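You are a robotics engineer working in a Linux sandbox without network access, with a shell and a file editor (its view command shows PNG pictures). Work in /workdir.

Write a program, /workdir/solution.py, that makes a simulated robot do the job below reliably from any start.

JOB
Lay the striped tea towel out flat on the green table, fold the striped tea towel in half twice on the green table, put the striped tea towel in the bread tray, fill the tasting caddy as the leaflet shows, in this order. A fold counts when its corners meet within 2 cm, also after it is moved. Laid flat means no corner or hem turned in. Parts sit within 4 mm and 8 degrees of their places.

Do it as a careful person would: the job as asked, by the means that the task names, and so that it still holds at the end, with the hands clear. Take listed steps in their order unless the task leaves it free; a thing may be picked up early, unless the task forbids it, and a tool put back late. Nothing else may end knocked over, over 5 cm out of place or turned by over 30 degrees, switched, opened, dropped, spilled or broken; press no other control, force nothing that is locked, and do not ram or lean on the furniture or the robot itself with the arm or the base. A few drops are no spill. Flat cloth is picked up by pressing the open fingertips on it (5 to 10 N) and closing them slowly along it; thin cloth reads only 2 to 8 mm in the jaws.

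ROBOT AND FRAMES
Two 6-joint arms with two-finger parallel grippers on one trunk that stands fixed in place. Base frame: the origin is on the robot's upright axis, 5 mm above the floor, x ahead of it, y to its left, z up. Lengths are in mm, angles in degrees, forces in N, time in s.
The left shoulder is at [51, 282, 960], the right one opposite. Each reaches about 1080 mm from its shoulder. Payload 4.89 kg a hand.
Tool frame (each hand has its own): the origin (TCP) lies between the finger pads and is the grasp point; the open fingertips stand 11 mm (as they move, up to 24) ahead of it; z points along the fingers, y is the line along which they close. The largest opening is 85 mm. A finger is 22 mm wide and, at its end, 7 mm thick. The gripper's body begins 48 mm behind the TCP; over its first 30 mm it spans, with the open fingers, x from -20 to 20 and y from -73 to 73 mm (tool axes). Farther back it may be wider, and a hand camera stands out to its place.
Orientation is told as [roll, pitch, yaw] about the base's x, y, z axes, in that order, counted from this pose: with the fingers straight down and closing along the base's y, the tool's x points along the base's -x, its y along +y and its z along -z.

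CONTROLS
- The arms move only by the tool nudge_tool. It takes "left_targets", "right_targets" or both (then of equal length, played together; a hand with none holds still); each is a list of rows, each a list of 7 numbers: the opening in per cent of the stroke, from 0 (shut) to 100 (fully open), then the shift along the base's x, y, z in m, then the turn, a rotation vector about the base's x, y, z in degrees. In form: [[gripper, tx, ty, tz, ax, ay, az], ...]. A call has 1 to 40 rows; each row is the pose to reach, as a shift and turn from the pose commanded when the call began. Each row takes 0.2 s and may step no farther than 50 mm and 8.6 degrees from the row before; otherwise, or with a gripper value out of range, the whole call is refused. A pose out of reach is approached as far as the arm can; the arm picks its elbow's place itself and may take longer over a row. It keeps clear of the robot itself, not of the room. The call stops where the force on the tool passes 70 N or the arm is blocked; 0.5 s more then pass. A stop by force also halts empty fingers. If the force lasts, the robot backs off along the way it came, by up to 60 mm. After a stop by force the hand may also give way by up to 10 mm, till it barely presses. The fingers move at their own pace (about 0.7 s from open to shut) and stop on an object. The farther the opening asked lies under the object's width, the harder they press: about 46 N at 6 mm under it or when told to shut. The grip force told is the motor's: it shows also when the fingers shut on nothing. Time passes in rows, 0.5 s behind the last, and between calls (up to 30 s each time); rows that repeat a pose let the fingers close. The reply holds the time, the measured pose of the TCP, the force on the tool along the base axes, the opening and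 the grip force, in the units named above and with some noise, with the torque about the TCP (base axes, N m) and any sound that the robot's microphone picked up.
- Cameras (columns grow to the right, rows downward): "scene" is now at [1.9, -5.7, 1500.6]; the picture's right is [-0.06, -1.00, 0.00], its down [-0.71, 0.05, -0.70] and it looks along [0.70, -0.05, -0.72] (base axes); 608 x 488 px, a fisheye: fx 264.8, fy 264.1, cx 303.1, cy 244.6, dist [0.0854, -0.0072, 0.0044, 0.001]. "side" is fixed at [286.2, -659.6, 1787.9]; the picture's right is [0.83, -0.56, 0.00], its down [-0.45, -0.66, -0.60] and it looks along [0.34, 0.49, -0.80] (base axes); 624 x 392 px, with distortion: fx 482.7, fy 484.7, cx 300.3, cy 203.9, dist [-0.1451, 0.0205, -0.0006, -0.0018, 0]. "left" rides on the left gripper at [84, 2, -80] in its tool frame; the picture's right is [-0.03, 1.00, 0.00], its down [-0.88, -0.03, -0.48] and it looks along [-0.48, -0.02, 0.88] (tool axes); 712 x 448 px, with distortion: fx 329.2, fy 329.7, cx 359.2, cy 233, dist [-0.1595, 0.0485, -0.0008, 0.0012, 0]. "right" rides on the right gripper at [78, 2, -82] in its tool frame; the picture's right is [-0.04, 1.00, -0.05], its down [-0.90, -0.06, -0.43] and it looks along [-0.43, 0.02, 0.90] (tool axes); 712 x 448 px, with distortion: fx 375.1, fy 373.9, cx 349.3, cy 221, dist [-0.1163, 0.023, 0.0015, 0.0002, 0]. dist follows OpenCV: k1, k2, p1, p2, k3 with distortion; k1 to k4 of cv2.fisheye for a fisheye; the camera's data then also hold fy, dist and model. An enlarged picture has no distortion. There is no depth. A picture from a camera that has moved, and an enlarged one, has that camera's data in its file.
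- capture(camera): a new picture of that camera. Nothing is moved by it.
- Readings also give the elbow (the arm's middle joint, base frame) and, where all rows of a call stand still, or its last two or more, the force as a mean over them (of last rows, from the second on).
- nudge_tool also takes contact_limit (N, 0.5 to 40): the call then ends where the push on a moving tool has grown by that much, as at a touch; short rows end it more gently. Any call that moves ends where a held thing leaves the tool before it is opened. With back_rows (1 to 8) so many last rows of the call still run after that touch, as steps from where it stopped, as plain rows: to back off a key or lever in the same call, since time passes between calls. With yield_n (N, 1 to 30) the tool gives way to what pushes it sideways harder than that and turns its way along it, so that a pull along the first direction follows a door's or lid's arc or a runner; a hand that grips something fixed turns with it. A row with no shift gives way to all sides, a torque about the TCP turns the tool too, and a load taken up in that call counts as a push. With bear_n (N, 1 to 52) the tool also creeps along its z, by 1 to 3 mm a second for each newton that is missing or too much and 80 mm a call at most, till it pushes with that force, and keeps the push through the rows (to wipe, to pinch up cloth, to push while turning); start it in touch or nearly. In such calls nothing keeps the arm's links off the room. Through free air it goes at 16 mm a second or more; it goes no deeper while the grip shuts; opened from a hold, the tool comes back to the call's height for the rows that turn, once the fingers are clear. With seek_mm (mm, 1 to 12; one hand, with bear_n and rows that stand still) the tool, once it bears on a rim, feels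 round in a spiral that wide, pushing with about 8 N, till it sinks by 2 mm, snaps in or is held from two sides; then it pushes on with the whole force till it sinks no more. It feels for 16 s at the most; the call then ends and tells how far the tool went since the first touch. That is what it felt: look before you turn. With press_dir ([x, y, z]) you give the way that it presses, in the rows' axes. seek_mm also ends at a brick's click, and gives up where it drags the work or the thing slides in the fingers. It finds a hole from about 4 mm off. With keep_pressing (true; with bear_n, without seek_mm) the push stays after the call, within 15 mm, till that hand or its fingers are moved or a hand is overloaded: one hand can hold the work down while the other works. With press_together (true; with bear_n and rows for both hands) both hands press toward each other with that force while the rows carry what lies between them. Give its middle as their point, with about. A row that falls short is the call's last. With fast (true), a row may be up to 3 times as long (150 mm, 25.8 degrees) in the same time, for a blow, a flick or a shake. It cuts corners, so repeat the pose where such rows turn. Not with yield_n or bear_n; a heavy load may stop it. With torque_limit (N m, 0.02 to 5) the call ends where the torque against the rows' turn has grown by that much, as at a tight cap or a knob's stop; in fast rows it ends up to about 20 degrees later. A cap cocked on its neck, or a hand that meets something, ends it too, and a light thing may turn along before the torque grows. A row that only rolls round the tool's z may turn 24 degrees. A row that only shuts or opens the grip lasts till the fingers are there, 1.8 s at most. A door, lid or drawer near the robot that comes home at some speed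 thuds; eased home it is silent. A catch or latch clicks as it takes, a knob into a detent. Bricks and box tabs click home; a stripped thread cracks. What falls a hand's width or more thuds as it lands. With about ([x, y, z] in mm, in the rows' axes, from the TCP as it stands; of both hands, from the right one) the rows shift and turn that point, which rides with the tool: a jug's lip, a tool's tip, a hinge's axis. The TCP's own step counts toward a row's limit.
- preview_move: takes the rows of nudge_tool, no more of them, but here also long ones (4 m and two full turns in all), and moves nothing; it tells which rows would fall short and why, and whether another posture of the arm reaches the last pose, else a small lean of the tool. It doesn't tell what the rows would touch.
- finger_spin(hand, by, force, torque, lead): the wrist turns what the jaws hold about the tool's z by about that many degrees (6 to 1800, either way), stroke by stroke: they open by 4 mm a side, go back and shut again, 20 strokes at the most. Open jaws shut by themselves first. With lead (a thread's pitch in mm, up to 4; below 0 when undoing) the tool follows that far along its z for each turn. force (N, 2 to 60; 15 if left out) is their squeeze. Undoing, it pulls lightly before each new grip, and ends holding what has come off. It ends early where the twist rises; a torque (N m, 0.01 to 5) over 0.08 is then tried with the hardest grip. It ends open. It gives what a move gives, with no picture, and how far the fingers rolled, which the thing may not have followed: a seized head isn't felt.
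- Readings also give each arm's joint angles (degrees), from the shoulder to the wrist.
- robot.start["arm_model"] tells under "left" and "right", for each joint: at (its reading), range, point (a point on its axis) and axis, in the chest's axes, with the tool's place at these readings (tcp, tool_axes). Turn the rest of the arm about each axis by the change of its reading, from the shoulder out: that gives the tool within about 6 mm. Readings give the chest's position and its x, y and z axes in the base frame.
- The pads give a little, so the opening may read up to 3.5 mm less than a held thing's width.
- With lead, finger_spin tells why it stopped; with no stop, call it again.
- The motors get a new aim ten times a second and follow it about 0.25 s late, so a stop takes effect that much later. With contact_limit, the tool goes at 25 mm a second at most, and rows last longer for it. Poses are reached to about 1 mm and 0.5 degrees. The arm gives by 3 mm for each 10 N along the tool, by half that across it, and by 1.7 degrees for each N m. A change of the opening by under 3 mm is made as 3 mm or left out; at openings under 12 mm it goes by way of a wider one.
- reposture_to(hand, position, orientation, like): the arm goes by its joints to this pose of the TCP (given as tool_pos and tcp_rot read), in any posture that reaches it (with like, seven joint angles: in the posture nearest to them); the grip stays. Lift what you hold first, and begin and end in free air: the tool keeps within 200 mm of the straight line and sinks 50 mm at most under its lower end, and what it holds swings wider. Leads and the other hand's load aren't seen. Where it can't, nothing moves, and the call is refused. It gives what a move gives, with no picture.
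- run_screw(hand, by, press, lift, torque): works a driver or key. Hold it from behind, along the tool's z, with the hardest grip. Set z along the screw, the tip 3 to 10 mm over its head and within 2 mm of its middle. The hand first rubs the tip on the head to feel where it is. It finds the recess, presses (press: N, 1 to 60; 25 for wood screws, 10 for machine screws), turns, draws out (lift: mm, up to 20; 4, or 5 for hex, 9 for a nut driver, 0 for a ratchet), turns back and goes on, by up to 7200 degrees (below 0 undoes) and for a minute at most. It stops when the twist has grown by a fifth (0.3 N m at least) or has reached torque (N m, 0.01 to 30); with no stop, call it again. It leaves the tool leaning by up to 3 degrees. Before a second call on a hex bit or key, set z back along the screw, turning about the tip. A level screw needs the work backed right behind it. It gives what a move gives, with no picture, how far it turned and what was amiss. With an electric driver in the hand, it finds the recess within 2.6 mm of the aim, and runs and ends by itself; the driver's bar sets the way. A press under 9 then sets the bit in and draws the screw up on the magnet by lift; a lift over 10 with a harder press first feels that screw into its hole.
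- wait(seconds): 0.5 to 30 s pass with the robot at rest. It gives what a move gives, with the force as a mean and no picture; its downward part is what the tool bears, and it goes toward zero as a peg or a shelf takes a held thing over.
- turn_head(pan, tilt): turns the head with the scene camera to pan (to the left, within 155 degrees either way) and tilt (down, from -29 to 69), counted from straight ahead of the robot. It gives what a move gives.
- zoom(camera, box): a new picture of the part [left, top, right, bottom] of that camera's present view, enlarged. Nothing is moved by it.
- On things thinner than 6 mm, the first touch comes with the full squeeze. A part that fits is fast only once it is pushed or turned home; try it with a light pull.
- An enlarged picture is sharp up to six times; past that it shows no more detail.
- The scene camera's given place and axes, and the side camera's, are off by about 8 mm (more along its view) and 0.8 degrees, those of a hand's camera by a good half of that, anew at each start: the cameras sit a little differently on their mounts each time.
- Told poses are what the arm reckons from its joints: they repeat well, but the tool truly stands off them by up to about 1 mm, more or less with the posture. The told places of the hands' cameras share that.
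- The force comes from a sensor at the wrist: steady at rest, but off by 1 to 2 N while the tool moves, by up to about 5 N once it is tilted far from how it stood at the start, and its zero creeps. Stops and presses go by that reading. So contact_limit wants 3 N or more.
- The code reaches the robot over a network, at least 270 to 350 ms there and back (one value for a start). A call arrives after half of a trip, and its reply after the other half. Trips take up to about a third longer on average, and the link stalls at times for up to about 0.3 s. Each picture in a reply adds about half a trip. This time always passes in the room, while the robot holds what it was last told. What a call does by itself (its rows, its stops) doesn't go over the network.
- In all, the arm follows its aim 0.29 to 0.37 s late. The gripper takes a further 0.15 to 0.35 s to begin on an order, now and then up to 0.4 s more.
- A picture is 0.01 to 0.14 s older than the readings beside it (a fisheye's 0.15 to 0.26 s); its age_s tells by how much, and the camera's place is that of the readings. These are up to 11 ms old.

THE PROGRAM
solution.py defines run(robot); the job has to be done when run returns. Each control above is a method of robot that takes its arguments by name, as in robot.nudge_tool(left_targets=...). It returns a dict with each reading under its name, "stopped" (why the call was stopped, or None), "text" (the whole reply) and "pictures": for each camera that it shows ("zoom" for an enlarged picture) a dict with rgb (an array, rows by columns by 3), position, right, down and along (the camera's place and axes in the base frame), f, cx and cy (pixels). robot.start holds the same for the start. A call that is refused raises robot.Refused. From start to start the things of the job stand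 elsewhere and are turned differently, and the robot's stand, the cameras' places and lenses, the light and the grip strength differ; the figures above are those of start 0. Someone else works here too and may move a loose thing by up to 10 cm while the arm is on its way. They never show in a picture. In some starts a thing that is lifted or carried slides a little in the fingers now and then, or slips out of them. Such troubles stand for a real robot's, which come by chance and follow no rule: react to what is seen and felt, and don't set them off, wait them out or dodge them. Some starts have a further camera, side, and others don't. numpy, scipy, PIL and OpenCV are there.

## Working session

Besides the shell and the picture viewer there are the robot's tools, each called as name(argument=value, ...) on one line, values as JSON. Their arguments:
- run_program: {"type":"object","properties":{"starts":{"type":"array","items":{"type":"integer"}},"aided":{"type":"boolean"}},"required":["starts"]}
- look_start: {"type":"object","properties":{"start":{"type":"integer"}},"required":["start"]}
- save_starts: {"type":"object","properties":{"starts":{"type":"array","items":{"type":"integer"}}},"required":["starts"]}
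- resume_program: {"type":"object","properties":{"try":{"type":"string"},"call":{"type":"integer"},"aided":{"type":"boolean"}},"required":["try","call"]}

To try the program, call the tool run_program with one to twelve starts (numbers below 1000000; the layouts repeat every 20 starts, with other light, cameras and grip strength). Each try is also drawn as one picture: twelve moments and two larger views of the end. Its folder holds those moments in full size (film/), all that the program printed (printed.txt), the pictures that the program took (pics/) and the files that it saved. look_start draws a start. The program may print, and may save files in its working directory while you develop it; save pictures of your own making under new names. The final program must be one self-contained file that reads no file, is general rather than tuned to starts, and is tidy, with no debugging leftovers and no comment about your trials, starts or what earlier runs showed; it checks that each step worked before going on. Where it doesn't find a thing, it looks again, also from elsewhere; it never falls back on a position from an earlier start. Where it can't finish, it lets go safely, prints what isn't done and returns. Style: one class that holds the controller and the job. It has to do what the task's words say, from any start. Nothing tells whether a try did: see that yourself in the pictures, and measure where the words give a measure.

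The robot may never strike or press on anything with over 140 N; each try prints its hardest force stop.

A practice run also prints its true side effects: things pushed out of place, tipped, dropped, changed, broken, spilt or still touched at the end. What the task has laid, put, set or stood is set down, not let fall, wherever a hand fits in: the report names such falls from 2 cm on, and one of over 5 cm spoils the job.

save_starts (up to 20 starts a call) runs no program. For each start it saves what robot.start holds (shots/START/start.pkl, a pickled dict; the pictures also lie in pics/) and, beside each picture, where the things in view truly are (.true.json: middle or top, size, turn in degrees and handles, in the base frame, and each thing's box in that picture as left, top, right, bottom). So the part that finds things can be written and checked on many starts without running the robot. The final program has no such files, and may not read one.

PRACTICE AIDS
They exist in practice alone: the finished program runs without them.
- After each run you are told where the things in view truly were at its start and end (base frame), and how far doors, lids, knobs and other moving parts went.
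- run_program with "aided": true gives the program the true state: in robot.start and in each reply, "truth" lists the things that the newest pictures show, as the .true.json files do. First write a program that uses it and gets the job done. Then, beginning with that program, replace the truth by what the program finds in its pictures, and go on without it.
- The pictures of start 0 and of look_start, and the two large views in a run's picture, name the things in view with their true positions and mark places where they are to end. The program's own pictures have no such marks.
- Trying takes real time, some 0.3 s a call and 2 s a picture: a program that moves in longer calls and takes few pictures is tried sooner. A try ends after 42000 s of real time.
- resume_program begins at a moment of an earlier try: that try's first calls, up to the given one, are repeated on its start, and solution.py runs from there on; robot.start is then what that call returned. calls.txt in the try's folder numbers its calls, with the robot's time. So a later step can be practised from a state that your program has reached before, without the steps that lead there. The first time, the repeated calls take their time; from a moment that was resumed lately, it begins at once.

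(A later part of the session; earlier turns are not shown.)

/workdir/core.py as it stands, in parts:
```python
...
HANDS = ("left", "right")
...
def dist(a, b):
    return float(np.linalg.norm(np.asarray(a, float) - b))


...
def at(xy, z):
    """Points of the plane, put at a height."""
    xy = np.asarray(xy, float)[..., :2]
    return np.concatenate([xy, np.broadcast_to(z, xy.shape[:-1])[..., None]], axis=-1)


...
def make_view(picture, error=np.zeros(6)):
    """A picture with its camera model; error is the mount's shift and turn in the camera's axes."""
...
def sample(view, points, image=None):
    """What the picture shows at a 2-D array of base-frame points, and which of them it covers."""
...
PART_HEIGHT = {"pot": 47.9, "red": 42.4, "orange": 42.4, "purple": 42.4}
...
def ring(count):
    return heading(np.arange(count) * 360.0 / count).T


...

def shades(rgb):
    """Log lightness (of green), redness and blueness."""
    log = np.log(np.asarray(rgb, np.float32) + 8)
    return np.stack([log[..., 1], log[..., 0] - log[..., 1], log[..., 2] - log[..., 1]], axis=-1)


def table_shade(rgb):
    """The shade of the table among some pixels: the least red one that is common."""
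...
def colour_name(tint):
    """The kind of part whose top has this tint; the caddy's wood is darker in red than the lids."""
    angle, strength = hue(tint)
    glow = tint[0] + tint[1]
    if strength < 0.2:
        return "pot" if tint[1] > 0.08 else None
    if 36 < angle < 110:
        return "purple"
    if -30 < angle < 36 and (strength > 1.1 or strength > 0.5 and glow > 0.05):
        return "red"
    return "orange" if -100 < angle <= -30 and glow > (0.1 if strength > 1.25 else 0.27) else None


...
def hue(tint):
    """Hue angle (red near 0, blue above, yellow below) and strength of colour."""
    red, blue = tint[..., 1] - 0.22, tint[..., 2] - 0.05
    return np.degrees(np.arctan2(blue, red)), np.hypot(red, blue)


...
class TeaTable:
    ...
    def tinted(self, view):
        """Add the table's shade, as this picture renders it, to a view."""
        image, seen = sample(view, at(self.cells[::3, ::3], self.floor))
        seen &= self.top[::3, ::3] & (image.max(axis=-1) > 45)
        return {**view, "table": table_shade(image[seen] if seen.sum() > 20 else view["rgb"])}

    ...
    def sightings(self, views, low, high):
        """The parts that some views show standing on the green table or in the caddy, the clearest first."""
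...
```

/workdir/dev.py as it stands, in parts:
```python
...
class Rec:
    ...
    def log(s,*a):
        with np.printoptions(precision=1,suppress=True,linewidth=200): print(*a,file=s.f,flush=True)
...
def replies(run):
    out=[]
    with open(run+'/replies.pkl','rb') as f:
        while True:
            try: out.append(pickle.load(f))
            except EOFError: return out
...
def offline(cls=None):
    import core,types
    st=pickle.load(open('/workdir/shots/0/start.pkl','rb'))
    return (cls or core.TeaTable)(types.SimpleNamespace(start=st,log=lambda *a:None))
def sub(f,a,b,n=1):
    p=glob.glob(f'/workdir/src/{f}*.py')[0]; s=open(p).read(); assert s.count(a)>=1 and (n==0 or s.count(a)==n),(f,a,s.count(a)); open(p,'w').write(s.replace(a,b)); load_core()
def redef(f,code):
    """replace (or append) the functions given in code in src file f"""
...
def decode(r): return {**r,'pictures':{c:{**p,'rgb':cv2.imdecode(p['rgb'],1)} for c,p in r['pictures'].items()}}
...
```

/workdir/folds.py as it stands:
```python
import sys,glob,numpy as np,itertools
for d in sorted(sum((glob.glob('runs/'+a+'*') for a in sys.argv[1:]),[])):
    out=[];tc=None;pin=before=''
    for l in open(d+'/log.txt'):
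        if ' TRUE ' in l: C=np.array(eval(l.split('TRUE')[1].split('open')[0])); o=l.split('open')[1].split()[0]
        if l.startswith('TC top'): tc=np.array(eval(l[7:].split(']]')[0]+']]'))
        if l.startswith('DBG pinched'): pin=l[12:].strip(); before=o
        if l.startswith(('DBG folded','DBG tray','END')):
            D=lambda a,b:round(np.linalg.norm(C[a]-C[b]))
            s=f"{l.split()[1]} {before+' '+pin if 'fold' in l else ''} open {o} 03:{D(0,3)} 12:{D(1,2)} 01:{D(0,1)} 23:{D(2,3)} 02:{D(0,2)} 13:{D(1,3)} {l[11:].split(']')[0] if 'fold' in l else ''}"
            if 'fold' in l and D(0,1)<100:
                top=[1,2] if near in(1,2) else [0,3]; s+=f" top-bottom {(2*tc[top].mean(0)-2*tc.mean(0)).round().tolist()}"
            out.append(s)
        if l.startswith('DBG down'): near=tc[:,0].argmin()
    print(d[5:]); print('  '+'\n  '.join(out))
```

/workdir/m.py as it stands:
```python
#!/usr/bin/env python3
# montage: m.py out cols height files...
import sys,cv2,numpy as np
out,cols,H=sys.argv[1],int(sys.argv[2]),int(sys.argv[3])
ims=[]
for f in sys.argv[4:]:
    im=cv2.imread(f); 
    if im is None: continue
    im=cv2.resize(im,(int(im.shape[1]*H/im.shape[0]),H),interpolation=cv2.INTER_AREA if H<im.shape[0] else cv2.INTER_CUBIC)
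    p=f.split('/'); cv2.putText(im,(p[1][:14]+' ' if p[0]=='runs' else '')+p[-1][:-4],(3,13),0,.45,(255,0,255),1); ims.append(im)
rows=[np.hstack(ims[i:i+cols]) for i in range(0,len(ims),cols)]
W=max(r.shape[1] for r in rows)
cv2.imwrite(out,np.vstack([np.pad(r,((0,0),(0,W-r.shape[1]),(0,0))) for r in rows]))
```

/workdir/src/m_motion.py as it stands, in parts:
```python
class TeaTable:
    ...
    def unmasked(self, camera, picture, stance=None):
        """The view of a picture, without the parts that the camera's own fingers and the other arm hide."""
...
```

```bash
cd /workdir && python3 folds.py 055; python3 story.py 055 hem? corner ends hang over rim caddy fill up pinched down taken | cut -c1-2600
```

```text
055_start55
  folded 0.99 [[2.1, 2.1]] open 0.5 03:1 12:6 01:293 23:293 02:293 13:293 [[-0.3, 0.5, 0.5, 3.5
  folded 0.48 [[2.3, 2.3]] open 0.26 03:5 12:3 01:9 23:15 02:12 13:13 [[-1.1, 0.9, 2.1, 0.5 top-bottom [-4.0, -4.0, 11.0]
  tray  open 0.26 03:5 12:4 01:6 23:8 02:9 13:7 
  done  open 0.26 03:5 12:4 01:6 23:8 02:9 13:7 
055_start56
  folded 0.97 [[1.9, 1.9]] open 0.5 03:10 12:13 01:282 23:293 02:283 13:291 [[-2.8, 0.1, 3.3, 7.0
  folded 0.48 [[2.3, 1.9]] open 0.25 03:4 12:4 01:8 23:13 02:10 13:10 [[-0.7, 0.9, -1.4, -0.4 top-bottom [0.0, 2.0, 10.0]
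  tray  open 0.25 03:4 12:3 01:11 23:11 02:10 13:10 
  done  open 0.25 03:4 12:3 01:11 23:11 02:10 13:10 
055_start57
  folded 0.98 [[2.0, 2.0]] open 0.51 03:16 12:43 01:283 23:292 02:308 13:267 [[2.1, 9.2, 12.7, -0.9
  folded 0.48 [[2.4, 2.4]] open 0.24 03:16 12:35 01:18 23:44 02:43 13:14 [[-6.5, 0.5, -2.3, 17.3 top-bottom [1.0, -23.0, 14.0]
  tray  open 0.26 03:19 12:35 01:14 23:43 02:36 13:16 
  done  open 0.26 03:19 12:35 01:14 23:43 02:36 13:16 
055_start58
  done  open 0.83 03:395 12:293 01:260 23:270 02:474 13:376 
055_start59
  done  open 0.82 03:366 12:339 01:212 23:278 02:443 13:410 
055_start60
  folded 0.98 [[2.7, 1.9]] open 0.5 03:3 12:9 01:288 23:294 02:296 13:286 [[1.2, 1.1, 0.1, 3.6
  folded 0.5 [[2.4, 2.4]] open 0.27 03:3 12:5 01:15 23:14 02:13 13:17 [[2.2, 3.6, 0.5, 6.9 top-bottom [0.0, -10.0, 10.0]
  tray  open 0.26 03:3 12:9 01:16 23:11 02:10 13:16 
  done  open 0.26 03:3 12:9 01:16 23:11 02:10 13:16 
055_start55 real=3205 shift_tray see_things [01] touch:0.06 touch:0.02 touch:0.12 see_things [03] take_tip=left trail [04] take_tip=right taut:397/3.6/1.7 [06] take_tip=left taut:302/2.3/1.7 [08] take_tip=left taut:397/1.7/1.7 [10] take_tip=right taut:271/1.7/1.7 [12] fetch_corner=F unfurl [13] spread?:379/383/288/290/1.13/0.24/1.6 rub [14] rub [15] square={'low': spread?:380/379/289/287/-0.11/0.28/1.0 rub lay_out [16] rub [17] spread?:414/417/295/288/-0.56/0.3/1.6 rub [18] square={'low': sweep [19] rub [20] rub [21] square={'low': spread?:414/414/295/294/-0.48/0.29/1.0 rub lay_out [22] rub [23] spread?:417/415/293/293/0.41/0.3/1.6 rub [24] square={'low': spread?:412/415/293/296/-0.77/0.29/1.0 halve [25] folded:-0.3/0.5/0.5/3.5/207/294 #295 stopped in row 3 (left hand): the held thing left the tool;  [29] folded:-1.1/0.9/2.1/0.5/147/207 [31] tray:0.64/0.01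 put_in_tray touch:1.55 touch:1.15 touch:0.85 touch:0.98 touch:0.77 touch:1.24 fill_caddy 

055_start56 real=4360 see_things shift_tray see_things [01] touch:0.16 carry_part=F see_things [02] carry_part=F see_things [03] carry_part=F see_things [04] carry_part=F see_things [05] carry_part=F see_things [06] take_tip=left trail [07] take_tip [08] take_tip [09] take_tip unfurl [10] take_tip=left trail [11] take_tip=right taut:362/2.7/2.3 [13] take_tip=left taut:335/1.5/2.3 [15] take_tip=right taut:242/1.5/1.5 [17] fetch_corner=F unfurl [18] spread?:392/417/275/287/-0.38/0.49/1.6 rub [19] square={'low': spread?:390/418/285/286/0.37/0.46/1.0 rub lay_out [20] rub [22] spread?:410/406/294/291/-0.48/0.35/1.6 rub [23] square={'low': sweep [24] rub [25] square={'low': spread?:411/416/292/291/-0.38/0.4/1.0 halve [27] folded:-2.8/0.1/3.3/7.0/207/292 #365 stopped in row 3 (left hand): the held thing left the tool;  [34] folded:-0.7/0.9/-1.4/-0.4/146/207 [37] tray:0.66/0.02 put_in_tray touch:0.95 carry_part=F see_things touch:1.5 touch:0.84 carry_part=F see_things carry_part=F see_things carry_part=F see_things carry_part=F see_things carry_part=F see_things carry_part=F see_things carry_part=F see_things carry_part=F see_things carry_part=F see_things carry_part=F see_things carry_part=F see_things carry_part=F see_things carry_part=F see_things carry_part=F see_things 

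055_start57 real=2458 [01] touch:0.12 #47 stopped in row 5 (right hand): the held thing left the tool; carry_part=F see_things [02] touch:-0.4 see_things [04] take_tip=right trail [05] take_tip=left taut:397/2.0/2.4 [07] take_tip=right taut:263/2.0/1.3 [09] fetch_corner=F unfurl [10] spread?:394/411/288/291/-1.38/0.31/1.6 rub [11] rub [12] rub [13] square={'low': sweep [14] rub [15] rub [16] square={'low': spread?:406/408/289/294/-0.56/0.3/1.0 rub lay_out [17] rub [18] spread?:413/412/289/289/-0.82/0.22/1.6 rub [19] square={'low': spread?:415/395/293/295/-0.52/0.3/1.0 halve [20] folded:2.1/9.2/13/-0.9/203/294 [26] folded:-6.5/0.5/-2.3/17/147/203 #283 stopped in row 3 (left hand): the held thing left the tool;  [32] tray:0.62/0.03 put_in_tray touch:1.37 touch:1.17 touch:1.87 touch:1.44 touch:5.9 touch:5.9 touch:1.44 fill_caddy 

055_start58 real=3326 shift_tray see_things [01] touch:0.3 touch:0.12 see_things [03] take_tip=left trail [04] take_tip=right taut:356/2.4/1.5 [06] take_overhang=F take_tip [07] take_overhang=F take_tip [08] take_overhang=F take_tip trail [09] take_overhang=F take_tip [10] take_overhang=F take_tip [11] take_overhang=F take_tip unfurl [12] take_tip=left trail [13] take_tip=right taut:353/1.5/2.1 [15] take_tip=right taut:397/1.5/1.5 [17] take_overhang=F take_tip [18] take_overhang=F take_tip [19] take_overhang=F take_tip trail [20] take_tip=left taut:347/2.4/1.5 [22] take_tip=left taut:264/2.1/1.5 [24] fetch_corner=F unfurl 

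055_start59 real=3332 see_things shift_tray see_things [01] touch:0.17 touch:0.16 touch:0.02 see_things [02] touch:26 touch:26 touch:-14 carry_part=F see_things [03] touch:35 touch:35 touch:-1.04 carry_part=F see_things [04] touch:32 touch:24 touch:-15 carry_part=F see_things [05] touch:26 touch:26 touch:-9.79 carry_part=F see_things [06] take_tip=left trail [07] take_tip=right taut:394/3.2/2.5 [09] take_tip=left taut:362/1.5/2.5 [11] take_tip=right taut:253/1.5/2.5 [13] fetch_corner=F unfurl [14] #335 stopped in row 3 (left hand): the held thing left the tool;  [15] spread?:365/304/292/284/2.93/0.66/1.6 rub lay_out [16] rub [18] spread?:420/367/294/292/3.32/0.48/1.6 rub lay_out [19] rub [21] spread?:421/362/298/294/2.41/0.55/1.6 take_tip=left trail [22] take_tip=right taut:397/2.1/2.5 [24] take_tip=left taut:314/2.5/2.5 [26] take_tip=right taut:262/2.5/2.1 [28] fetch_corner=F unfurl 

055_start60 real=3004 [01] touch:-0.06 touch:0.37 see_things [03] take_overhang=F take_tip unfurl [04] take_tip=left trail [05] take_tip=right taut:397/1.1/2.4 [07] take_tip=right taut:244/1.1/1.9 [09] fetch_corner=F unfurl [10] spread?:409/409/292/290/0.77/0.32/1.6 rub [11] rub [12] square={'low': sweep [13] rub [14] square={'low': spread?:408/412/294/292/0.33/0.23/1.0 rub lay_out [15] rub [16] spread?:414/417/286/297/0.04/0.22/1.6 rub [17] square={'low': sweep [18] rub [19] rub [20] square={'low': spread?:412/416/286/299/0.69/0.29/1.0 rub lay_out [21] rub [22] spread?:418/418/297/296/-1.05/0.2/1.6 rub [23] rub [24] square={'low': spread?:413/419/294/298/0.22/0.23/1.0 halve [25] folded:1.2/1.1/0.1/3.6/208/296 #274 stopped in row 3 (left hand): the held thing left the tool;  [28] folded:2.2/3.6/0.5/6.9/148/208 [30] tray:0.64/0.05 put_in_tray touch:1.72 touch:0.72 touch:0.42 see_things see_things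 see_things see_things see_things see_things see_things see_things see_things see_things see_things see_things see_things see_things see_things 
```

```bash
cd /workdir && cat src/p_parts.py; grep -n "spot_part\|carry_part\|DBG fill" runs/055_start56/log.txt | cut -c1-260 | head -14;  grep -n "DBG fill" runs/055_start60/log.txt | cut -c1-260 | head -5; grep -B4 -A2 "left the tool" runs/055_start55/log.txt | cut -c1-220
```

```text
    # ------------------------------------------------------------ jars and pots

    def part_grip(self, part, foot, axes, opening, lift=0.0, place=None):
        """The waypoint at which the pads lie on the upper half of a part."""
        place = part["place"] if place is None else place
        pads = at(place, self.floor + foot + lift + PART_HEIGHT[part["kind"]] * self.scale - 10)
        return pads - 10 * axes[:, 2], axes, opening

    def plan_carry(self, part, goal, foot, extra=0.0):
        """The hand and its axes for taking a part and for setting it down upright, with room at both ends."""
        room = self.room_map(np.maximum(self.relief([p for p in self.parts if p is not part]), extra))
        width, plans = 36 * self.scale, []
        for hand, lean in itertools.product(("right", "left"), (0, 10, -10, 18, -18, 25, -25, -32, -38)):
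            ends = []
            for place, level, opening, wish in ((part["place"], part["foot"], width + 14, 12),
                                                (goal, foot, width + 8, 7)):
                choices = [(-1e3, None)]
                for spin in range(-150, 151, 10) if lean >= 0 else (*range(110, 171, 10), *range(-170, -109, 10)):
                    yaw = self.outward(hand, place) + SIDE[hand] * 9 + spin
                    grip = self.part_grip(part, level, attitude(yaw, lean, yaw), opening, place=place)
                    if min(self.slack(hand, grip[0] + lift * UP, grip[1]) for lift in (0, 90)) > 6:
                        free = self.clearance(room, self.balls(hand, *grip))
                        choices.append((min(free - wish, 0) - 0.02 * abs(spin), grip[1]))
                ends.append(max(choices, key=lambda choice: choice[0]))
            plans.append((ends[0][0] + ends[1][0] - 0.15 * abs(lean), hand, ends[0][1], ends[1][1]))
            if plans[-1][0] > -3:
                break
        merit, *plan = max(plans, key=lambda p: p[0])
        if merit < -100:
            raise Trouble(f"the {part['kind']} part is out of reach")
        return plan

    def spot_part(self, hand, part):
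        """Look for a part around its place and note where it stands; tell whether it was found."""
        view = self.look(hand)
        others = [p["place"] for p in self.parts if p is not part]
        found = [p for p in self.sightings([view], part["place"] - 175, part["place"] + 175)
                 if p["kind"] == part["kind"] and all(dist(p["place"], other) > 25 for other in others)]
        if found:
            part.update(found[0])
            self.centre(part, view)
        return bool(found)

    def centre(self, part, view):
        """Note a part's exact place; tell whether the view shows it there."""
        place = centre_part(view, part, self.floor, self.scale)
        if place is not None:
            part["place"] = place
        return place is not None

    def swing(self, hand, goal, height=130.0, **options):
        """Travel with one hand while the other one rests."""
        self.retire(OTHER[hand])
        return self.travel({hand: goal}, height, **options)

    def take_part(self, part, goal, foot, extra):
        """Find a part anew, grip it and lift it; tell the hand and its axes for setting it down, or None."""
        for yaw, height in ((0, 270), (50, 340), (-50, 380)):
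            hand = "right" if self.on_table(part["place"])[1] < 100 else "left"
            self.swing(hand, self.vantage(hand, part["place"], self.outward(hand, part["place"]) + yaw, height, 5),
                       settle=1)
            if self.spot_part(hand, part):
                break
        else:
            return None
        width = 36 * self.scale
        hand, axes, end_axes = self.plan_carry(part, goal, foot, extra)
        level = part["foot"]
        if not self.swing(hand, self.part_grip(part, level, axes, width + 14, 42), settle=1):
            return None
        if not self.centre(part, self.look(hand)):
            return None
        grip = self.part_grip(part, level, axes, width + 14)
        if self.move({hand: [self.part_grip(part, level, axes, width + 14, 30), grip]}, speed=50, contact_limit=6):
            self.move({hand: [(None, None, width - 7)]}, settle=2)
            if abs(self.gap(hand) - width) < 4.5 and self.state[hand + "_gripper_force"] > 5:
                return hand, end_axes
            self.move({hand: [(None, None, width + 14)]})
        self.move({hand: [(grip[0] + 70 * UP, None, None)]})
        return None

    def holds_part(self, hand):
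        return self.gap(hand) > 36 * self.scale - 5 > self.opening[hand]

    def release_part(self, hand):
        self.move({hand: [(None, None, 36 * self.scale + 8)]}, settle=1)
        self.move({hand: [(self.aim[hand][0] + 60 * UP, None, None)]}, speed=120)

    def set_down(self, hand, part, place, foot, axes, heights):
        """Carry a held part to a place, over what stands on the way, and lower it; tell whether it stands there."""
        way = np.linspace(self.aim[hand][0][:2], place, 40)
        lift = np.clip(heights[self.cell_of(way)].max() + 14, 42, 85) - foot
        over, near, seat, deep = (self.part_grip(part, foot, axes, None, up, place) for up in (lift, foot + 8, 0, -14))
        if not self.swing(hand, over, over[0][2] - self.floor, speed=140, settle=1) or not self.holds_part(hand):
            return False
        if foot and self.bare_cells([self.look(hand)], self.cells)[0][shrink(self.under_caddy(), 3)].mean() > 0.06:
            return False
        self.move({hand: [near]}, speed=60)
        for limit in (5, 7):
            if self.pose(hand)[0][2] > seat[0][2] + 2.5:
                self.move({hand: [deep]}, speed=15, contact_limit=limit)
                self.debug("touch", self.pose(hand)[0][2] - seat[0][2])
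        if foot and self.pose(hand)[0][2] > seat[0][2] + 6:
            self.move({hand: [(None, None, None)]}, settle=2, bear_n=8, seek_mm=5, press_dir=[0, 0, -1])
        return self.holds_part(hand) and abs(self.pose(hand)[0][2] - seat[0][2]) < (6 if foot else 12)

    def carry_part(self, part, goal, foot=0.0, extra=0.0):
        """Move a part to a place on the table, or into a socket whose floor is at foot; tell whether it got there."""
        taken = self.take_part(part, goal, foot, extra)
        if taken is None:
            return False
        hand, axes = taken
        home = part["place"], part["foot"], self.aim[hand][1]
        heights = cv2.dilate(np.maximum(self.relief([p for p in self.parts if p is not part]), extra), disc(48 / CELL))
        there = self.set_down(hand, part, goal, foot, axes, heights)
        if there:
            part.update(place=np.array(goal), foot=foot)
        elif self.holds_part(hand) and not self.set_down(hand, part, *home, heights):
            self.move({hand: [(self.aim[hand][0] - 90 * UP, None, None)]}, speed=20, contact_limit=5)
        self.release_part(hand)
        return there
68:>> spot_part ['right', {'kind': 'pot', 'place': [860.1, -20.8], 'foot': 0.0}] = True cpu 0.2
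79:>> carry_part [{'kind': 'pot', 'place': [712.5, -277.5], 'foot': 0.0}, [712.5, -277.5]] = True cpu 0.5
82:>> spot_part ['right', {'kind': 'red', 'place': [662.3, -114.3], 'foot': 0.0}] = False cpu 0.2
85:>> spot_part ['right', {'kind': 'red', 'place': [662.3, -114.3], 'foot': 0.0}] = False cpu 0.2
88:>> spot_part ['right', {'kind': 'red', 'place': [662.3, -114.3], 'foot': 0.0}] = False cpu 0.2
89:>> carry_part [{'kind': 'red', 'place': [662.3, -114.3], 'foot': 0.0}, [652.5, -305.0]] = False cpu 0.6
109:>> spot_part ['right', {'kind': 'red', 'place': [662.9, -114.7], 'foot': 0.0}] = False cpu 0.2
112:>> spot_part ['right', {'kind': 'red', 'place': [662.9, -114.7], 'foot': 0.0}] = False cpu 0.2
115:>> spot_part ['right', {'kind': 'red', 'place': [662.9, -114.7], 'foot': 0.0}] = False cpu 0.2
116:>> carry_part [{'kind': 'red', 'place': [662.9, -114.7], 'foot': 0.0}, [650.0, -300.0]] = False cpu 0.6
142:>> spot_part ['right', {'kind': 'red', 'place': [662.3, -115.2], 'foot': 0.0}] = False cpu 0.2
145:>> spot_part ['right', {'kind': 'red', 'place': [662.3, -115.2], 'foot': 0.0}] = False cpu 0.2
148:>> spot_part ['right', {'kind': 'red', 'place': [662.3, -115.2], 'foot': 0.0}] = False cpu 0.2
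149:>> carry_part [{'kind': 'red', 'place': [662.3, -115.2], 'foot': 0.0}, [650.0, -300.0]] = False cpu 0.6
526:DBG fill [['pot', 'pot', 'pot', 'red', 'orange', 'purple'], [80.38, 101.31, 173.85, 93.33, 112.29]]
545:DBG fill [['pot', 'pot', 'pot', 'red', 'orange', 'purple'], [0.78, 101.47, 173.96, 92.63, 112.44]]
564:DBG fill [['pot', 'pot', 'pot', 'red', 'orange', 'purple'], [0.74, 0.76, 174.24, 92.68, 112.69]]
583:DBG fill [['pot', 'pot', 'pot', 'red', 'orange', 'purple'], [0.46, 0.71, 0.87, 93.49, 112.39]]
604:DBG fill [['pot', 'pot', 'pot', 'red', 'orange', 'purple'], [0.71, 0.57, 0.83, 92.72, 112.65]]
#291 nudge_tool t=786.1 real=2299 R[17] [479.0, -531.0, 1070.4] [0, 0, 0] F[0.3, 1.1, -0.2] g85.3 
#292 nudge_tool t=790.8 real=2302 L[19] [713.9, -36.3, 772.3] [0, 0, -5] F[0.3, 1.0, 1.3] g85.3 
#293 nudge_tool t=793.1 real=2309 L[7] [714.6, -36.5, 757.1] [0, 0, -5] F[-1.6, 1.8, 10.8] g85.7 {'bear_n': 10, 'press_dir': [0, 0, -1]}
#294 nudge_tool t=796.4 real=2326 L[12] [729.7, -48.7, 756.4] [0, 0, -95] F[-0.6, 0.9, 9.0] g86.3 {'bear_n': 10, 'press_dir': [0, 0, -1]}
#295 nudge_tool t=797.8 real=2331 L[3] [729.6, -48.6, 802.4] [0, 0, -95] F[0.4, 0.3, 0.3] g85.3  STOP stopped in row 3 (left hand): the held thing left the tool; the commanded pose is now the 
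>> slide ['left', [714.2, -35.9], -5.05, [729.6, -48.6], -89.92] = True cpu 0.0
#296 nudge_tool t=802.7 real=2335 L[20] [712.1, 67.4, 1055.5] [0, 0, -95] F[0.3, 0.8, 0.2] g14.1 R[20] [684.9, -134.2, 1051.7] [0, 0, 85] F[0.0, 0.9, -0.4] g14.5 
```

```bash
cd /workdir && cat > t29.py <<'E'
from dj import *
import collections
from multiprocessing import Pool
NAME={'strawberry jam jar':'red','marmalade jar':'orange','blueberry jam jar':'purple','spoon pot':'pot'}
def one(d):
    fs=sorted(glob.glob(d+'/state_see*.pkl'))
    if not fs: return d,None
    j=offline(); j.__dict__.update(pickle.load(open(fs[0],'rb')))
    out=[];n=0
    with open(d+'/replies.pkl','rb') as f:
      while n<26:
        try: name,kw,r=pickle.load(f)
        except EOFError: break
        if name!='capture' or kw['camera'] not in HANDS or not r.get('truth'): continue
        n+=1; h=kw['camera']; v=j.tinted(make_view(decode(r)['pictures'][h],j.mount[h]))
        for t in r['truth']:
            if t['name'] in NAME:
                k=NAME[t['name']]; p=np.array(t['middle']); 
                im,seen=sample(v,at(p[:2]+np.arange(1,12)[:,None,None]*ring(12),p[2]+PART_HEIGHT[k]*j.scale/2))
                if seen.all():
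                    tint=np.median(shades(im)-v['table'],axis=(0,1)); out.append((h,k,*hue(tint),tint[0]+tint[1],*np.median(im,axis=(0,1)),*np.exp(v['table'][0]+np.r_[v['table'][1],0,v['table'][2]])-8))
    return d,out
if __name__=='__main__':
  ds={int(d.split('start')[-1]):d for d in sorted(glob.glob('runs/04[2-9]*')+glob.glob('runs/05[015]*')) if os.path.getsize(d+'/log.txt')>20000}
  for d,out in Pool(6).map(one,list(ds.values())):
    if not out: continue
    for h in HANDS:
        s=d[5:]+' '+h[0]
        for k in ('orange','red','purple'):
            a=np.array([o[2:] for o in out if o[:2]==(h,k)])
            if len(a): m=np.median(a,0); s+=f' | {k[0]} {m[0]:4.0f} {m[1]:.2f} {m[2]:5.2f} {m[3:6].astype(int)}'
        print(s, m[6:].astype(int))
E
python3 t29.py
```

```text
multiprocessing.pool.RemoteTraceback: 
"""
Traceback (most recent call last):
  File "/workdir/t29.py", line 18, in one
    k=NAME[t['name']]; p=np.array(t['middle']);
                                  ~^^^^^^^^^^
KeyError: 'middle'
"""

The above exception was the direct cause of the following exception:

Traceback (most recent call last):
  File "/workdir/t29.py", line 25, in <module>
    for d,out in Pool(6).map(one,list(ds.values())):
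                 ~~~~~~~~~~~^^^^^^^^^^^^^^^^^^^^^^^
KeyError: 'middle'
```

```bash
cd /workdir && python3 -c "
import json;t=json.load(open('shots/0/pics/000_right.true.json'));print([x for x in (t if isinstance(t,list) else t['things']) if 'jar' in x['name']][:1])"; ls shots | wc -l
```

```text
[{'name': 'strawberry jam jar', 'centre': [692.0, -264.0, 757.0], 'size': [37.0, 37.0, 43.0], 'yaw': -157.0, 'tilt': 0, 'foot_top_z': [735.0, 778.0], 'box': [586, 330, 630, 373]}]
20
```

```bash
cd /workdir && sed -i "s/t\['middle'\]/t['centre']/" t29.py && python3 t29.py
```

```text
042_start40 l | o   68 0.10 -1.78 [13 13 12] | r   11 0.41 -0.75 [49 31 27] | p   67 0.32 -0.13 [94 86 97] [105 139 113]
042_start40 r | o  -66 1.01  0.62 [212 136  40] | r    0 1.23  0.39 [162  41  34] | p   58 0.85 -0.29 [79 46 91] [110 136 113]
042_start41 l | o -113 0.06 -1.61 [18 20 20] | r   17 0.33  0.54 [187 132 155] [105 136 135]
042_start41 r | o  -65 1.31  0.67 [201 118  32] | r    8 1.54  0.41 [150  27  34] | p   61 0.65 -0.27 [ 81  59 108] [ 99 130 121]
042_start42 l | o -157 0.02 -2.09 [6 6 6] | r -106 0.07 -2.02 [7 7 6] | p -157 0.02 -1.70 [12 12 12] [104 130 124]
042_start42 r | o  -56 0.82  0.78 [226 137  69] | r   15 1.48  0.46 [156  31  52] | p   64 0.78 -0.36 [ 67  44 103] [100 124 123]
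042_start43 l | o   57 0.06 -1.67 [17 16 15] | r   11 1.00  0.23 [145  37  47] | p   70 0.22 -0.11 [104  86 114] [124 147 132]
042_start43 r | o  -71 1.67  0.46 [197 113  14] | r    5 1.65  0.22 [157  25  26] | p   58 0.92 -0.59 [68 41 84] [124 162 132]
042_start44 l | o  155 0.11 -2.00 [9 9 8] | r  146 0.12 -1.95 [11 12 11] | p   60 0.37 -1.37 [26 20 27] [110 134 112]
042_start44 r | o  -77 1.63  0.46 [205 152  21] | r  -13 1.13  0.18 [162  50  28] | p   57 0.79 -0.57 [70 47 81] [130 181 142]
042_start47 l | o  118 0.14 -1.69 [14 16 15] | r  118 0.14 -1.68 [15 17 16] | p   64 0.40 -0.40 [76 59 78] [115 142 118]
042_start47 r | o  -79 2.46  0.46 [176 111   1] | r  -19 1.24  0.22 [138  37  18] | p   56 0.73 -0.33 [78 49 83] [109 140 114]
051_start45 l | r  -23 1.28  0.36 [185  49  21] | p -131 0.05 -1.59 [21 21 15] [134 163 129]
051_start45 r | o  -67 0.95  0.55 [218 143  51] | r   -4 1.36  0.25 [154  33  27] | p   57 0.76 -0.39 [76 44 89] [122 148 131]
051_start46 l | o  -64 0.04 -1.71 [17 16 16] | r   15 0.46  0.34 [183 109 128] | p  -95 0.03 -1.76 [17 16 16] [127 152 148]
051_start46 r | o  -47 0.77  0.49 [232 137  64] | r   22 0.98  0.21 [172  63  83] | p   61 0.78 -0.51 [75 49 94] [135 172 144]
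050_start48 l | o  153 0.06 -1.64 [20 18 18] | r   16 0.29  0.17 [160  85  93] | p  149 0.04 -1.57 [22 20 20] [131 154 137]
050_start48 r | o  -67 1.29  0.62 [219 140  35] | r   13 1.70  0.35 [172  27  42] | p   62 0.61 -0.22 [ 94  75 125] [121 164 146]
051_start49 l | o   48 0.48 -0.56 [87 59 23] | r  -72 0.34 -0.66 [70 38 35] | p   69 0.42 -0.22 [76 52 86] [ 96 117 103]
051_start49 r | o  -76 1.73  0.49 [181 104  11] | r  -18 1.12  0.28 [141  36  21] | p   55 0.92 -0.47 [66 30 70] [107 124 107]
050_start50 l | o    5 0.36 -0.32 [110  81  42] | r   23 0.41  0.48 [189 115 112] | p   60 0.80 -0.41 [65 44 82] [100 140 108]
050_start50 r | o  -69 1.27  0.68 [210 138  29] | r  -16 1.49  0.42 [151  31  14] | p   54 0.98 -0.38 [59 31 69] [ 97 131 104]
050_start51 l | r   15 0.44  0.50 [174  78  72] [108 142 117]
050_start51 r | o  -59 0.94  0.74 [220 137  47] | r    9 1.42  0.43 [161  34  36] | p   61 0.72 -0.23 [80 57 94] [103 138 109]
051_start52 l | o -161 0.03 -1.73 [19 18 16] | r   -0 0.74 -1.19 [30 23 21] | p   64 0.22 -0.04 [124  92 134] [134 162 140]
051_start52 r | o  -69 1.57  0.67 [229 133  21] | r    9 1.92  0.43 [177  20  25] | p   58 0.99 -0.36 [72 41 95] [113 149 124]
051_start53 l | o   38 0.08 -1.77 [12 12 12] | r   10 0.31  0.54 [183 142 144] | p   -3 0.05 -1.80 [10 12 11] [ 95 136 122]
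051_start53 r | o  -66 1.01  0.49 [202 122  43] | r   -1 1.02  0.20 [150  44  43] | p   60 0.56 -0.39 [82 55 96] [122 142 136]
051_start54 l | o  -55 0.82  0.66 [226 147  69] | r   38 0.08 -1.01 [55 59 62] | p  108 0.04 -1.62 [20 23 24] [133 184 173]
051_start54 r | o  -79 2.77  0.55 [186 118   0] | r  -11 1.66  0.29 [141  25  17] | p   56 0.83 -0.32 [ 73  50 109] [103 145 144]
055_start55 l | o  -24 0.24  0.57 [241 186 157] | r   15 0.80  0.25 [166  70  81] | p   41 0.02 -1.85 [13 13 12] [131 160 142]
055_start55 r | o  -50 0.79  0.50 [205 122  57] | r   23 1.34  0.19 [150  38  62] | p   64 0.63 -0.43 [79 58 99] [126 161 138]
055_start56 l | o  -71 1.16  0.64 [216 138  36] | r  -17 0.85  0.46 [175  65  43] | p   55 0.57 -0.12 [97 64 94] [110 132 110]
055_start56 r | o  -81 2.47  0.50 [206 124   2] | r  -28 1.15  0.32 [171  44  20] | p   54 0.77 -0.45 [75 40 76] [116 131 115]
055_start57 l | o  -77 0.23  0.65 [254 237 179] | r   -6 0.02 -1.70 [20 19 18] | p  120 0.05 -1.63 [22 22 21] [131 160 146]
055_start57 r | o  -80 2.71  0.63 [255 154   0] | r  -15 1.61  0.46 [205  35  18] | p   55 0.87 -0.18 [106  55 112] [126 146 128]
055_start58 l | o  175 0.12 -1.70 [12 14 10] | r   21 0.59  0.50 [170  98  95] | p  159 0.13 -1.75 [11 13 10] [101 124  95]
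055_start58 r | o  -43 0.56  0.53 [177 106  61] | r   26 1.47  0.25 [131  27  49] | p   71 0.43 -0.16 [84 65 92] [ 98 115  96]
055_start59 l | o  -74 1.41  0.65 [218 140  21] | r  110 0.10 -0.25 [95 95 85] | p   75 0.44 -0.89 [51 35 52] [120 147 114]
055_start59 r | o  -81 2.82  0.64 [244 154   1] | r  -34 1.72  0.38 [186  35   8] | p   54 1.02 -0.39 [81 42 93] [126 159 132]
055_start60 l | o  105 0.10 -1.79 [14 13 13] | r  -16 0.57 -0.20 [104  47  29] | p   70 0.18  0.10 [127 100 122] [113 135 114]
055_start60 r | o  -79 2.72  0.64 [239 131   0] | r  -30 1.74  0.41 [187  31   6] | p   54 1.06 -0.31 [86 39 91] [120 140 116]
```

```bash
cd /workdir && cat > t30.py <<'E'
from dj import *
import collections
from multiprocessing import Pool
NAME={'strawberry jam jar':'red','marmalade jar':'orange','blueberry jam jar':'purple','spoon pot':'pot'}
def one(d):
    cv2.setNumThreads(1)
    fs=sorted(glob.glob(d+'/state_see*.pkl'))
    if not fs: return d,None
    j=offline(); j.__dict__.update(pickle.load(open(fs[0],'rb')))
    c=collections.Counter();n=0; low,high=j.cells[j.top].min(0)-60,j.cells[j.top].max(0)+60
    with open(d+'/replies.pkl','rb') as f:
      while n<22:
        try: name,kw,r=pickle.load(f)
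        except EOFError: break
        if 'left_tool_pos' in r: j.state.update(r)
        if name!='capture' or kw['camera'] not in HANDS or not r.get('truth'): continue
        n+=1; h=kw['camera']; v=j.tinted(j.unmasked(h,decode(r)['pictures'][h]))
        T=[(NAME[t['name']],np.array(t['centre'])) for t in r['truth'] if t['name'] in NAME]
        S=j.sightings([v],low,high)
        for s in S:
            m=[k for k,p in T if dist(p[:2],s['place'])<10]
            if not m: c['FALSE '+s['kind']]+=1
            elif m[0]!=s['kind']: c[m[0]+' AS '+s['kind']]+=1
        for k,p in T:
            if sample(v,at(p[:2]+24*ring(12)[None],p[2]+22))[1].all():
                c['ok' if any(dist(p[:2],s['place'])<10 for s in S) else 'miss '+k+h[0].upper()]+=1
    return d,dict(sorted(c.items()))
if __name__=='__main__':
  ds={int(d.split('start')[-1]):d for d in sorted(sum((glob.glob('runs/'+a+'*') for a in sys.argv[1:]),[])) if os.path.getsize(d+'/log.txt')>20000}
  for d,out in Pool(6).map(one,list(ds.values())): print(d[5:],out)
E
cat > e.py <<'E'
from dev import *
redef('c_things','''
def shades(rgb):
    """Log lightness (of green), redness and blueness; a limit on the saturation makes cameras more alike."""
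    rgb = np.asarray(rgb, np.float32)
    log = np.log(np.maximum(rgb, 0.2 * rgb.max(axis=-1, keepdims=True)) + 8)
    return np.stack([log[..., 1], log[..., 0] - log[..., 1], log[..., 2] - log[..., 1]], axis=-1)
''')
sub('c_things','if 36 < angle < 110','if 41 < angle < 110'); sub('c_things','-30 < angle < 36','-30 < angle < 41')
E
python3 e.py; time python3 t30.py 042 050 051 055
```

```text
042_start40 {'FALSE red': 1, 'ok': 60}
042_start41 {'miss redL': 1, 'ok': 46}
042_start42 {'FALSE purple': 1, 'ok': 40}
042_start43 {'ok': 58}
042_start44 {'miss redR': 1, 'ok': 55}
042_start47 {'miss potR': 1, 'ok': 46}
051_start45 {'ok': 39}
051_start46 {'FALSE red': 1, 'ok': 58}
050_start48 {'miss redL': 1, 'ok': 50}
051_start49 {'ok': 47}
050_start50 {'ok': 43}
050_start51 {'FALSE red': 2, 'miss orangeR': 1, 'miss redL': 1, 'ok': 42}
051_start52 {'FALSE orange': 1, 'ok': 53}
051_start53 {'ok': 49}
051_start54 {'ok': 52}
055_start55 {'miss orangeL': 1, 'ok': 42}
055_start56 {'FALSE purple': 1, 'miss redL': 2, 'ok': 62}
055_start57 {'ok': 46}
055_start58 {'miss redL': 1, 'ok': 42}
055_start59 {'ok': 58}
055_start60 {'miss purpleL': 1, 'ok': 58}
real	3m59.215s
user	7m35.187s
sys	0m11.468s
```

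```bash
cd /workdir && python3 m.py v/a.png 4 300 runs/055_start57/see1[6-9]*.png runs/055_start57/see2[0-6]*.png; grep "^TC\|DBG corner\|DBG ends\|STATE" runs/055_start57/log.txt | sed -n '/see16/,/see27/p' | cut -c1-150
```

```text
STATE see16 call 184
TC top [[399, 127, 0], [399, -160, 8], [-10, -169, 1], [-13, 120, -1]] [0.96, 751.0]
DBG corner [2.21, 106.14, 2.0]
DBG corner [16.03, 110.09, 7.3]
DBG corner [6.57, 96.97, 0.0]
DBG corner [0.28, 83.61, 0.75]
STATE see17 call 201
TC top [[-9, 107, -101], [2, -175, -88], [317, -167, 7], [308, 120, 0]] [0.77, 750.0]
STATE see18 call 208
TC top [[-23, 106, -7], [-12, -179, -1], [396, -170, 4], [387, 121, 0]] [0.97, 749.0]
STATE see19 call 215
TC top [[-15, 129, -7], [-17, -159, -17], [382, -171, 7], [398, 121, 0]] [0.98, 750.0]
DBG corner [1.71, 97.5, 4.0]
DBG corner [6.76, 94.82, 4.0]
DBG corner [3.64, 111.4, 0.0]
DBG corner [1.98, 99.37, 3.0]
DBG corner [1.71, 97.5, 4.0]
DBG corner [6.76, 94.82, 4.0]
DBG corner [3.64, 111.4, 0.0]
DBG corner [1.98, 99.37, 3.0]
STATE see20 call 227
TC top [[46, 127, 0], [35, -156, 0], [71, -180, 3], [46, 111, 0]] [0.51, 755.0]
STATE see21 call 235
TC top [[290, 80, 0], [19, 50, 0], [0, 9, 2], [275, 78, 0]] [0.48, 756.0]
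DBG ends [[-2.9, 45.9, 44.7, -158.4], [292.1, 79.6, 321.2, -118.2]]
STATE see22 call 243
TC top [[268, 73, 0], [-10, 83, -8], [-25, 47, -25], [252, 72, 0]] [0.48, 756.0]
DBG ends [[-27.4, 83.0, -14.3, -122.7], [269.4, 74.0, 265.0, -131.1]]
STATE see23 call 251
TC top [[265, 76, 0], [-10, 83, -14], [-21, 47, -34], [249, 75, 0]] [0.48, 755.0]
DBG ends [[-31.0, 83.2, -16.9, -121.0], [265.9, 77.1, 262.5, -128.6]]
STATE see24 call 259
TC top [[264, 77, 0], [-11, 82, -15], [-20, 47, -36], [248, 76, 0]] [0.48, 755.0]
DBG ends [[-32.4, 82.7, -17.5, -121.0], [264.5, 77.6, 261.8, -128.3]]
STATE see25 call 267
TC top [[263, 78, 0], [-11, 82, -15], [-18, 48, -38], [248, 77, 0]] [0.48, 755.0]
DBG ends [[-32.2, 82.5, -17.3, -121.5], [264.7, 77.8, 262.1, -128.6]]
STATE see26 call 278
TC top [[262, 87, 0], [250, 80, 12], [260, 47, 16], [246, 86, 0]] [0.24, 763.0]
STATE see27 call 286
```

View /workdir/v/a.png

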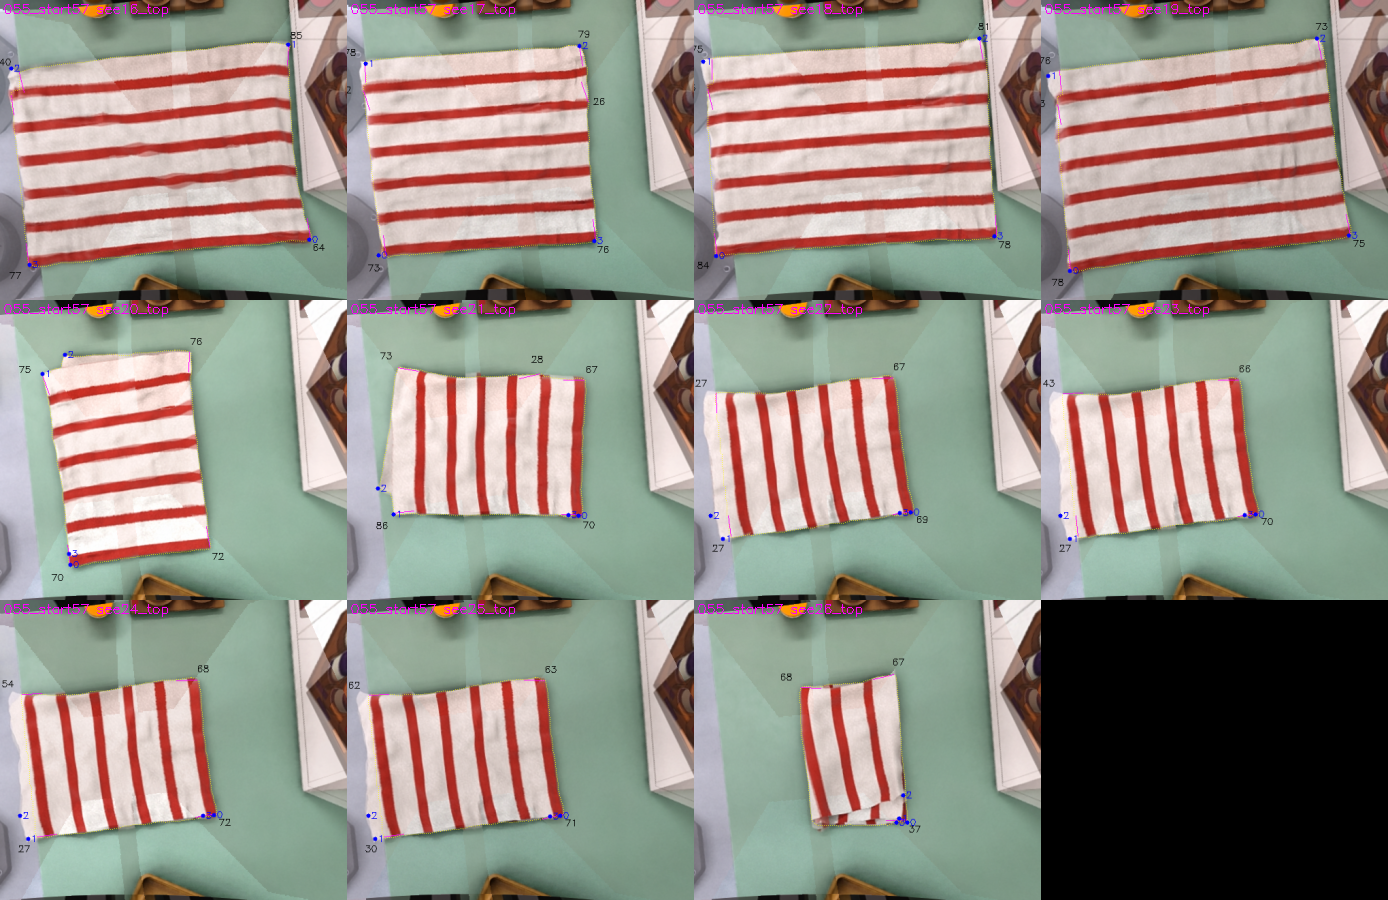

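```bash
cd /workdir && python3 m.py v/a.png 5 250 runs/055_start58/see0[46789]*.png runs/055_start58/see1[012789]*.png runs/055_start58/see2[0245]*.png; grep "^TC\|take_tip\|STATE\|>> slide" runs/055_start58/log.txt | sed -n '/see06/,/see12/p' | cut -c1-190; sed -n '/STATE see06/,/STATE see07/p' runs/055_start58/log.txt | cut -c1-200
```

```text
STATE see06 call 108
TC one [[152, -281, 12], [267, -174, 75], [328, 122, 59], [102, 111, 2]] [0.61, 862.0]
>> slide ['left', [688.1, 215.2], -132.92, [589.2, 139.6], 44.17, 24.0] = True cpu 0.1
>> take_tip [[['left', {'point': [721.5, -198.2], 'inward': 63.7, 'angle': 91.2, 'likeness': 0.48, 'short': 14.9}], ['left', {'point': [648.6, 252.0], 'inward': -42.92, 'angle': 106.62, 'lik
STATE see07 call 119
TC one [[105, -342, 9], [167, -245, 77], [211, 96, 28], [20, 42, 1]] [0.59, 861.0]
>> slide ['left', [612.0, 135.8], -121.21, [589.3, 135.4], 32.46, 24.0] = True cpu 0.0
>> take_tip [[['left', {'point': [558.9, 168.0], 'inward': -31.21, 'angle': 113.33, 'likeness': 0.57, 'short': 15.85}], ['left', {'point': [650.1, -226.4], 'inward': 18.03, 'angle': 146.49, 
STATE see08 call 130
TC one [[93, -342, 9], [144, -244, 78], [196, 95, 28], [5, 42, 7]] [0.58, 861.0]
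>> slide ['left', [606.3, 132.4], -119.82, [589.3, 132.1], 31.06, 24.0] = True cpu 0.1
>> take_tip [[['left', {'point': [672.7, -253.1], 'inward': 56.69, 'angle': 136.97, 'likeness': 0.4, 'short': 24.3}], ['left', {'point': [542.1, 169.2], 'inward': -29.82, 'angle': 107.64, 'l
STATE see09 call 145
TC one [[374, -265, 22], [309, -124, 197], [320, -78, 18], [119, 10, 1]] [0.38, 970.0]
>> slide ['left', [718.6, 116.2], -110.78, [589.7, 113.4], 22.02, 24.0] = True cpu 0.0
>> take_tip [[['left', {'point': [668.1, 135.4], 'inward': -20.78, 'angle': 103.61, 'likeness': 0.48, 'short': 27.31}], ['left', {'point': [791.5, -95.6], 'inward': 49.26, 'angle': 165.76, '
STATE see10 call 156
TC one [[249, -270, 30], [174, -146, 181], [232, -2, 17], [7, -5, 1]] [0.31, 970.0]
>> slide ['left', [607.4, 119.1], -85.6, [589.6, 118.8], -3.16, 24.0] = True cpu 0.0
>> take_tip [[['left', {'point': [545.6, 114.4], 'inward': 4.4, 'angle': 107.04, 'likeness': 0.65, 'short': 48.79}], ['left', {'point': [570.7, 159.9], 'inward': -45.79, 'angle': 143.0, 'lik
STATE see11 call 167
TC one [[211, -268, 24], [157, -146, 181], [223, 3, 17], [-3, -10, 3]] [0.31, 971.0]
>> slide ['left', [610.0, 116.1], -83.21, [589.7, 115.7], -5.54, 24.0] = True cpu 0.0
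>> take_tip [[['left', {'point': [536.5, 107.4], 'inward': 6.79, 'angle': 114.65, 'likeness': 0.63, 'short': 53.71}], ['left', {'point': [570.7, 165.9], 'inward': -52.61, 'angle': 144.19, 'l
STATE see12 call 183
STATE see06 call 108
TC one [[152, -281, 12], [267, -174, 75], [328, 122, 59], [102, 111, 2]] [0.61, 862.0]
DBG hem? [471.08, 0.99, 0.0, 0.97, 0]
#109 nudge_tool t=293.0 real=727 L[25] [687.9, 215.2, 786.7] [0, 0, -133] F[0.2, 0.3, -0.3] g24.3 
#110 nudge_tool t=295.3 real=742 L[7] [688.3, 214.8, 771.4] [1, 0, -133] F[-0.6, -0.8, 10.4] g24.9 {'bear_n': 10, 'press_dir': [0, 0, -1]}
#111 nudge_tool t=298.9 real=761 L[13] [591.0, 139.8, 771.4] [1, 0, -89] F[2.7, 1.7, 12.4] g25.2 R[13] [776.9, -201.7, 833.6] [0, -28, 92] F[0.4, -0.1, 0.7] g1.5 
#112 nudge_tool t=300.4 real=770 L[3] [588.9, 139.8, 826.3] [0, 0, -89] F[0.2, 0.4, -0.4] g24.3 
>> slide ['left', [688.1, 215.2], -132.92, [589.2, 139.6], 44.17, 24.0] = True cpu 0.1
#113 nudge_tool t=303.7 real=789 L[12] [539.8, 138.3, 824.8] [48, 0, -89] F[0.2, 2.3, -0.5] g76.5 
#114 nudge_tool t=305.9 real=801 L[6] [569.3, 139.1, 748.2] [48, 0, -89] F[0.3, 2.1, -0.7] g76.5 
#115 nudge_tool t=307.4 real=809 L[3] [580.6, 139.2, 748.5] [48, 0, -89] F[0.1, 2.2, -0.6] g76.5 {'contact_limit': 4}
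#116 nudge_tool t=309.1 real=817 L[4] [580.7, 140.0, 789.1] [48, 0, -89] F[0.6, 2.0, -0.7] g76.5 
#117 nudge_tool t=311.9 real=830 L[9] [549.7, 138.9, 772.2] [48, 0, -89] F[0.8, 2.1, -0.4] g0.0 
>> take_overhang [{'left': 61.66}, -90.0] = False cpu 0.0
>> take_tip [[['left', {'point': [721.5, -198.2], 'inward': 63.7, 'angle': 91.2, 'likeness': 0.48, 'short': 14.9}], ['left', {'point': [648.6, 252.0], 'inward': -42.92, 'angle': 106.62, 'likeness': 0.
#118 nudge_tool t=317.0 real=855 L[21] [698.9, 57.0, 1055.7] [0, 0, 1] F[0.3, 0.8, -0.3] g24.0 
#119 capture t=None real=857 left pic37 TRUE [[684, -262, 756], [744, -164, 824], [780, 178, 775], [591, 120, 748]] open 0.59 top 861.0
STATE see07 call 119
```

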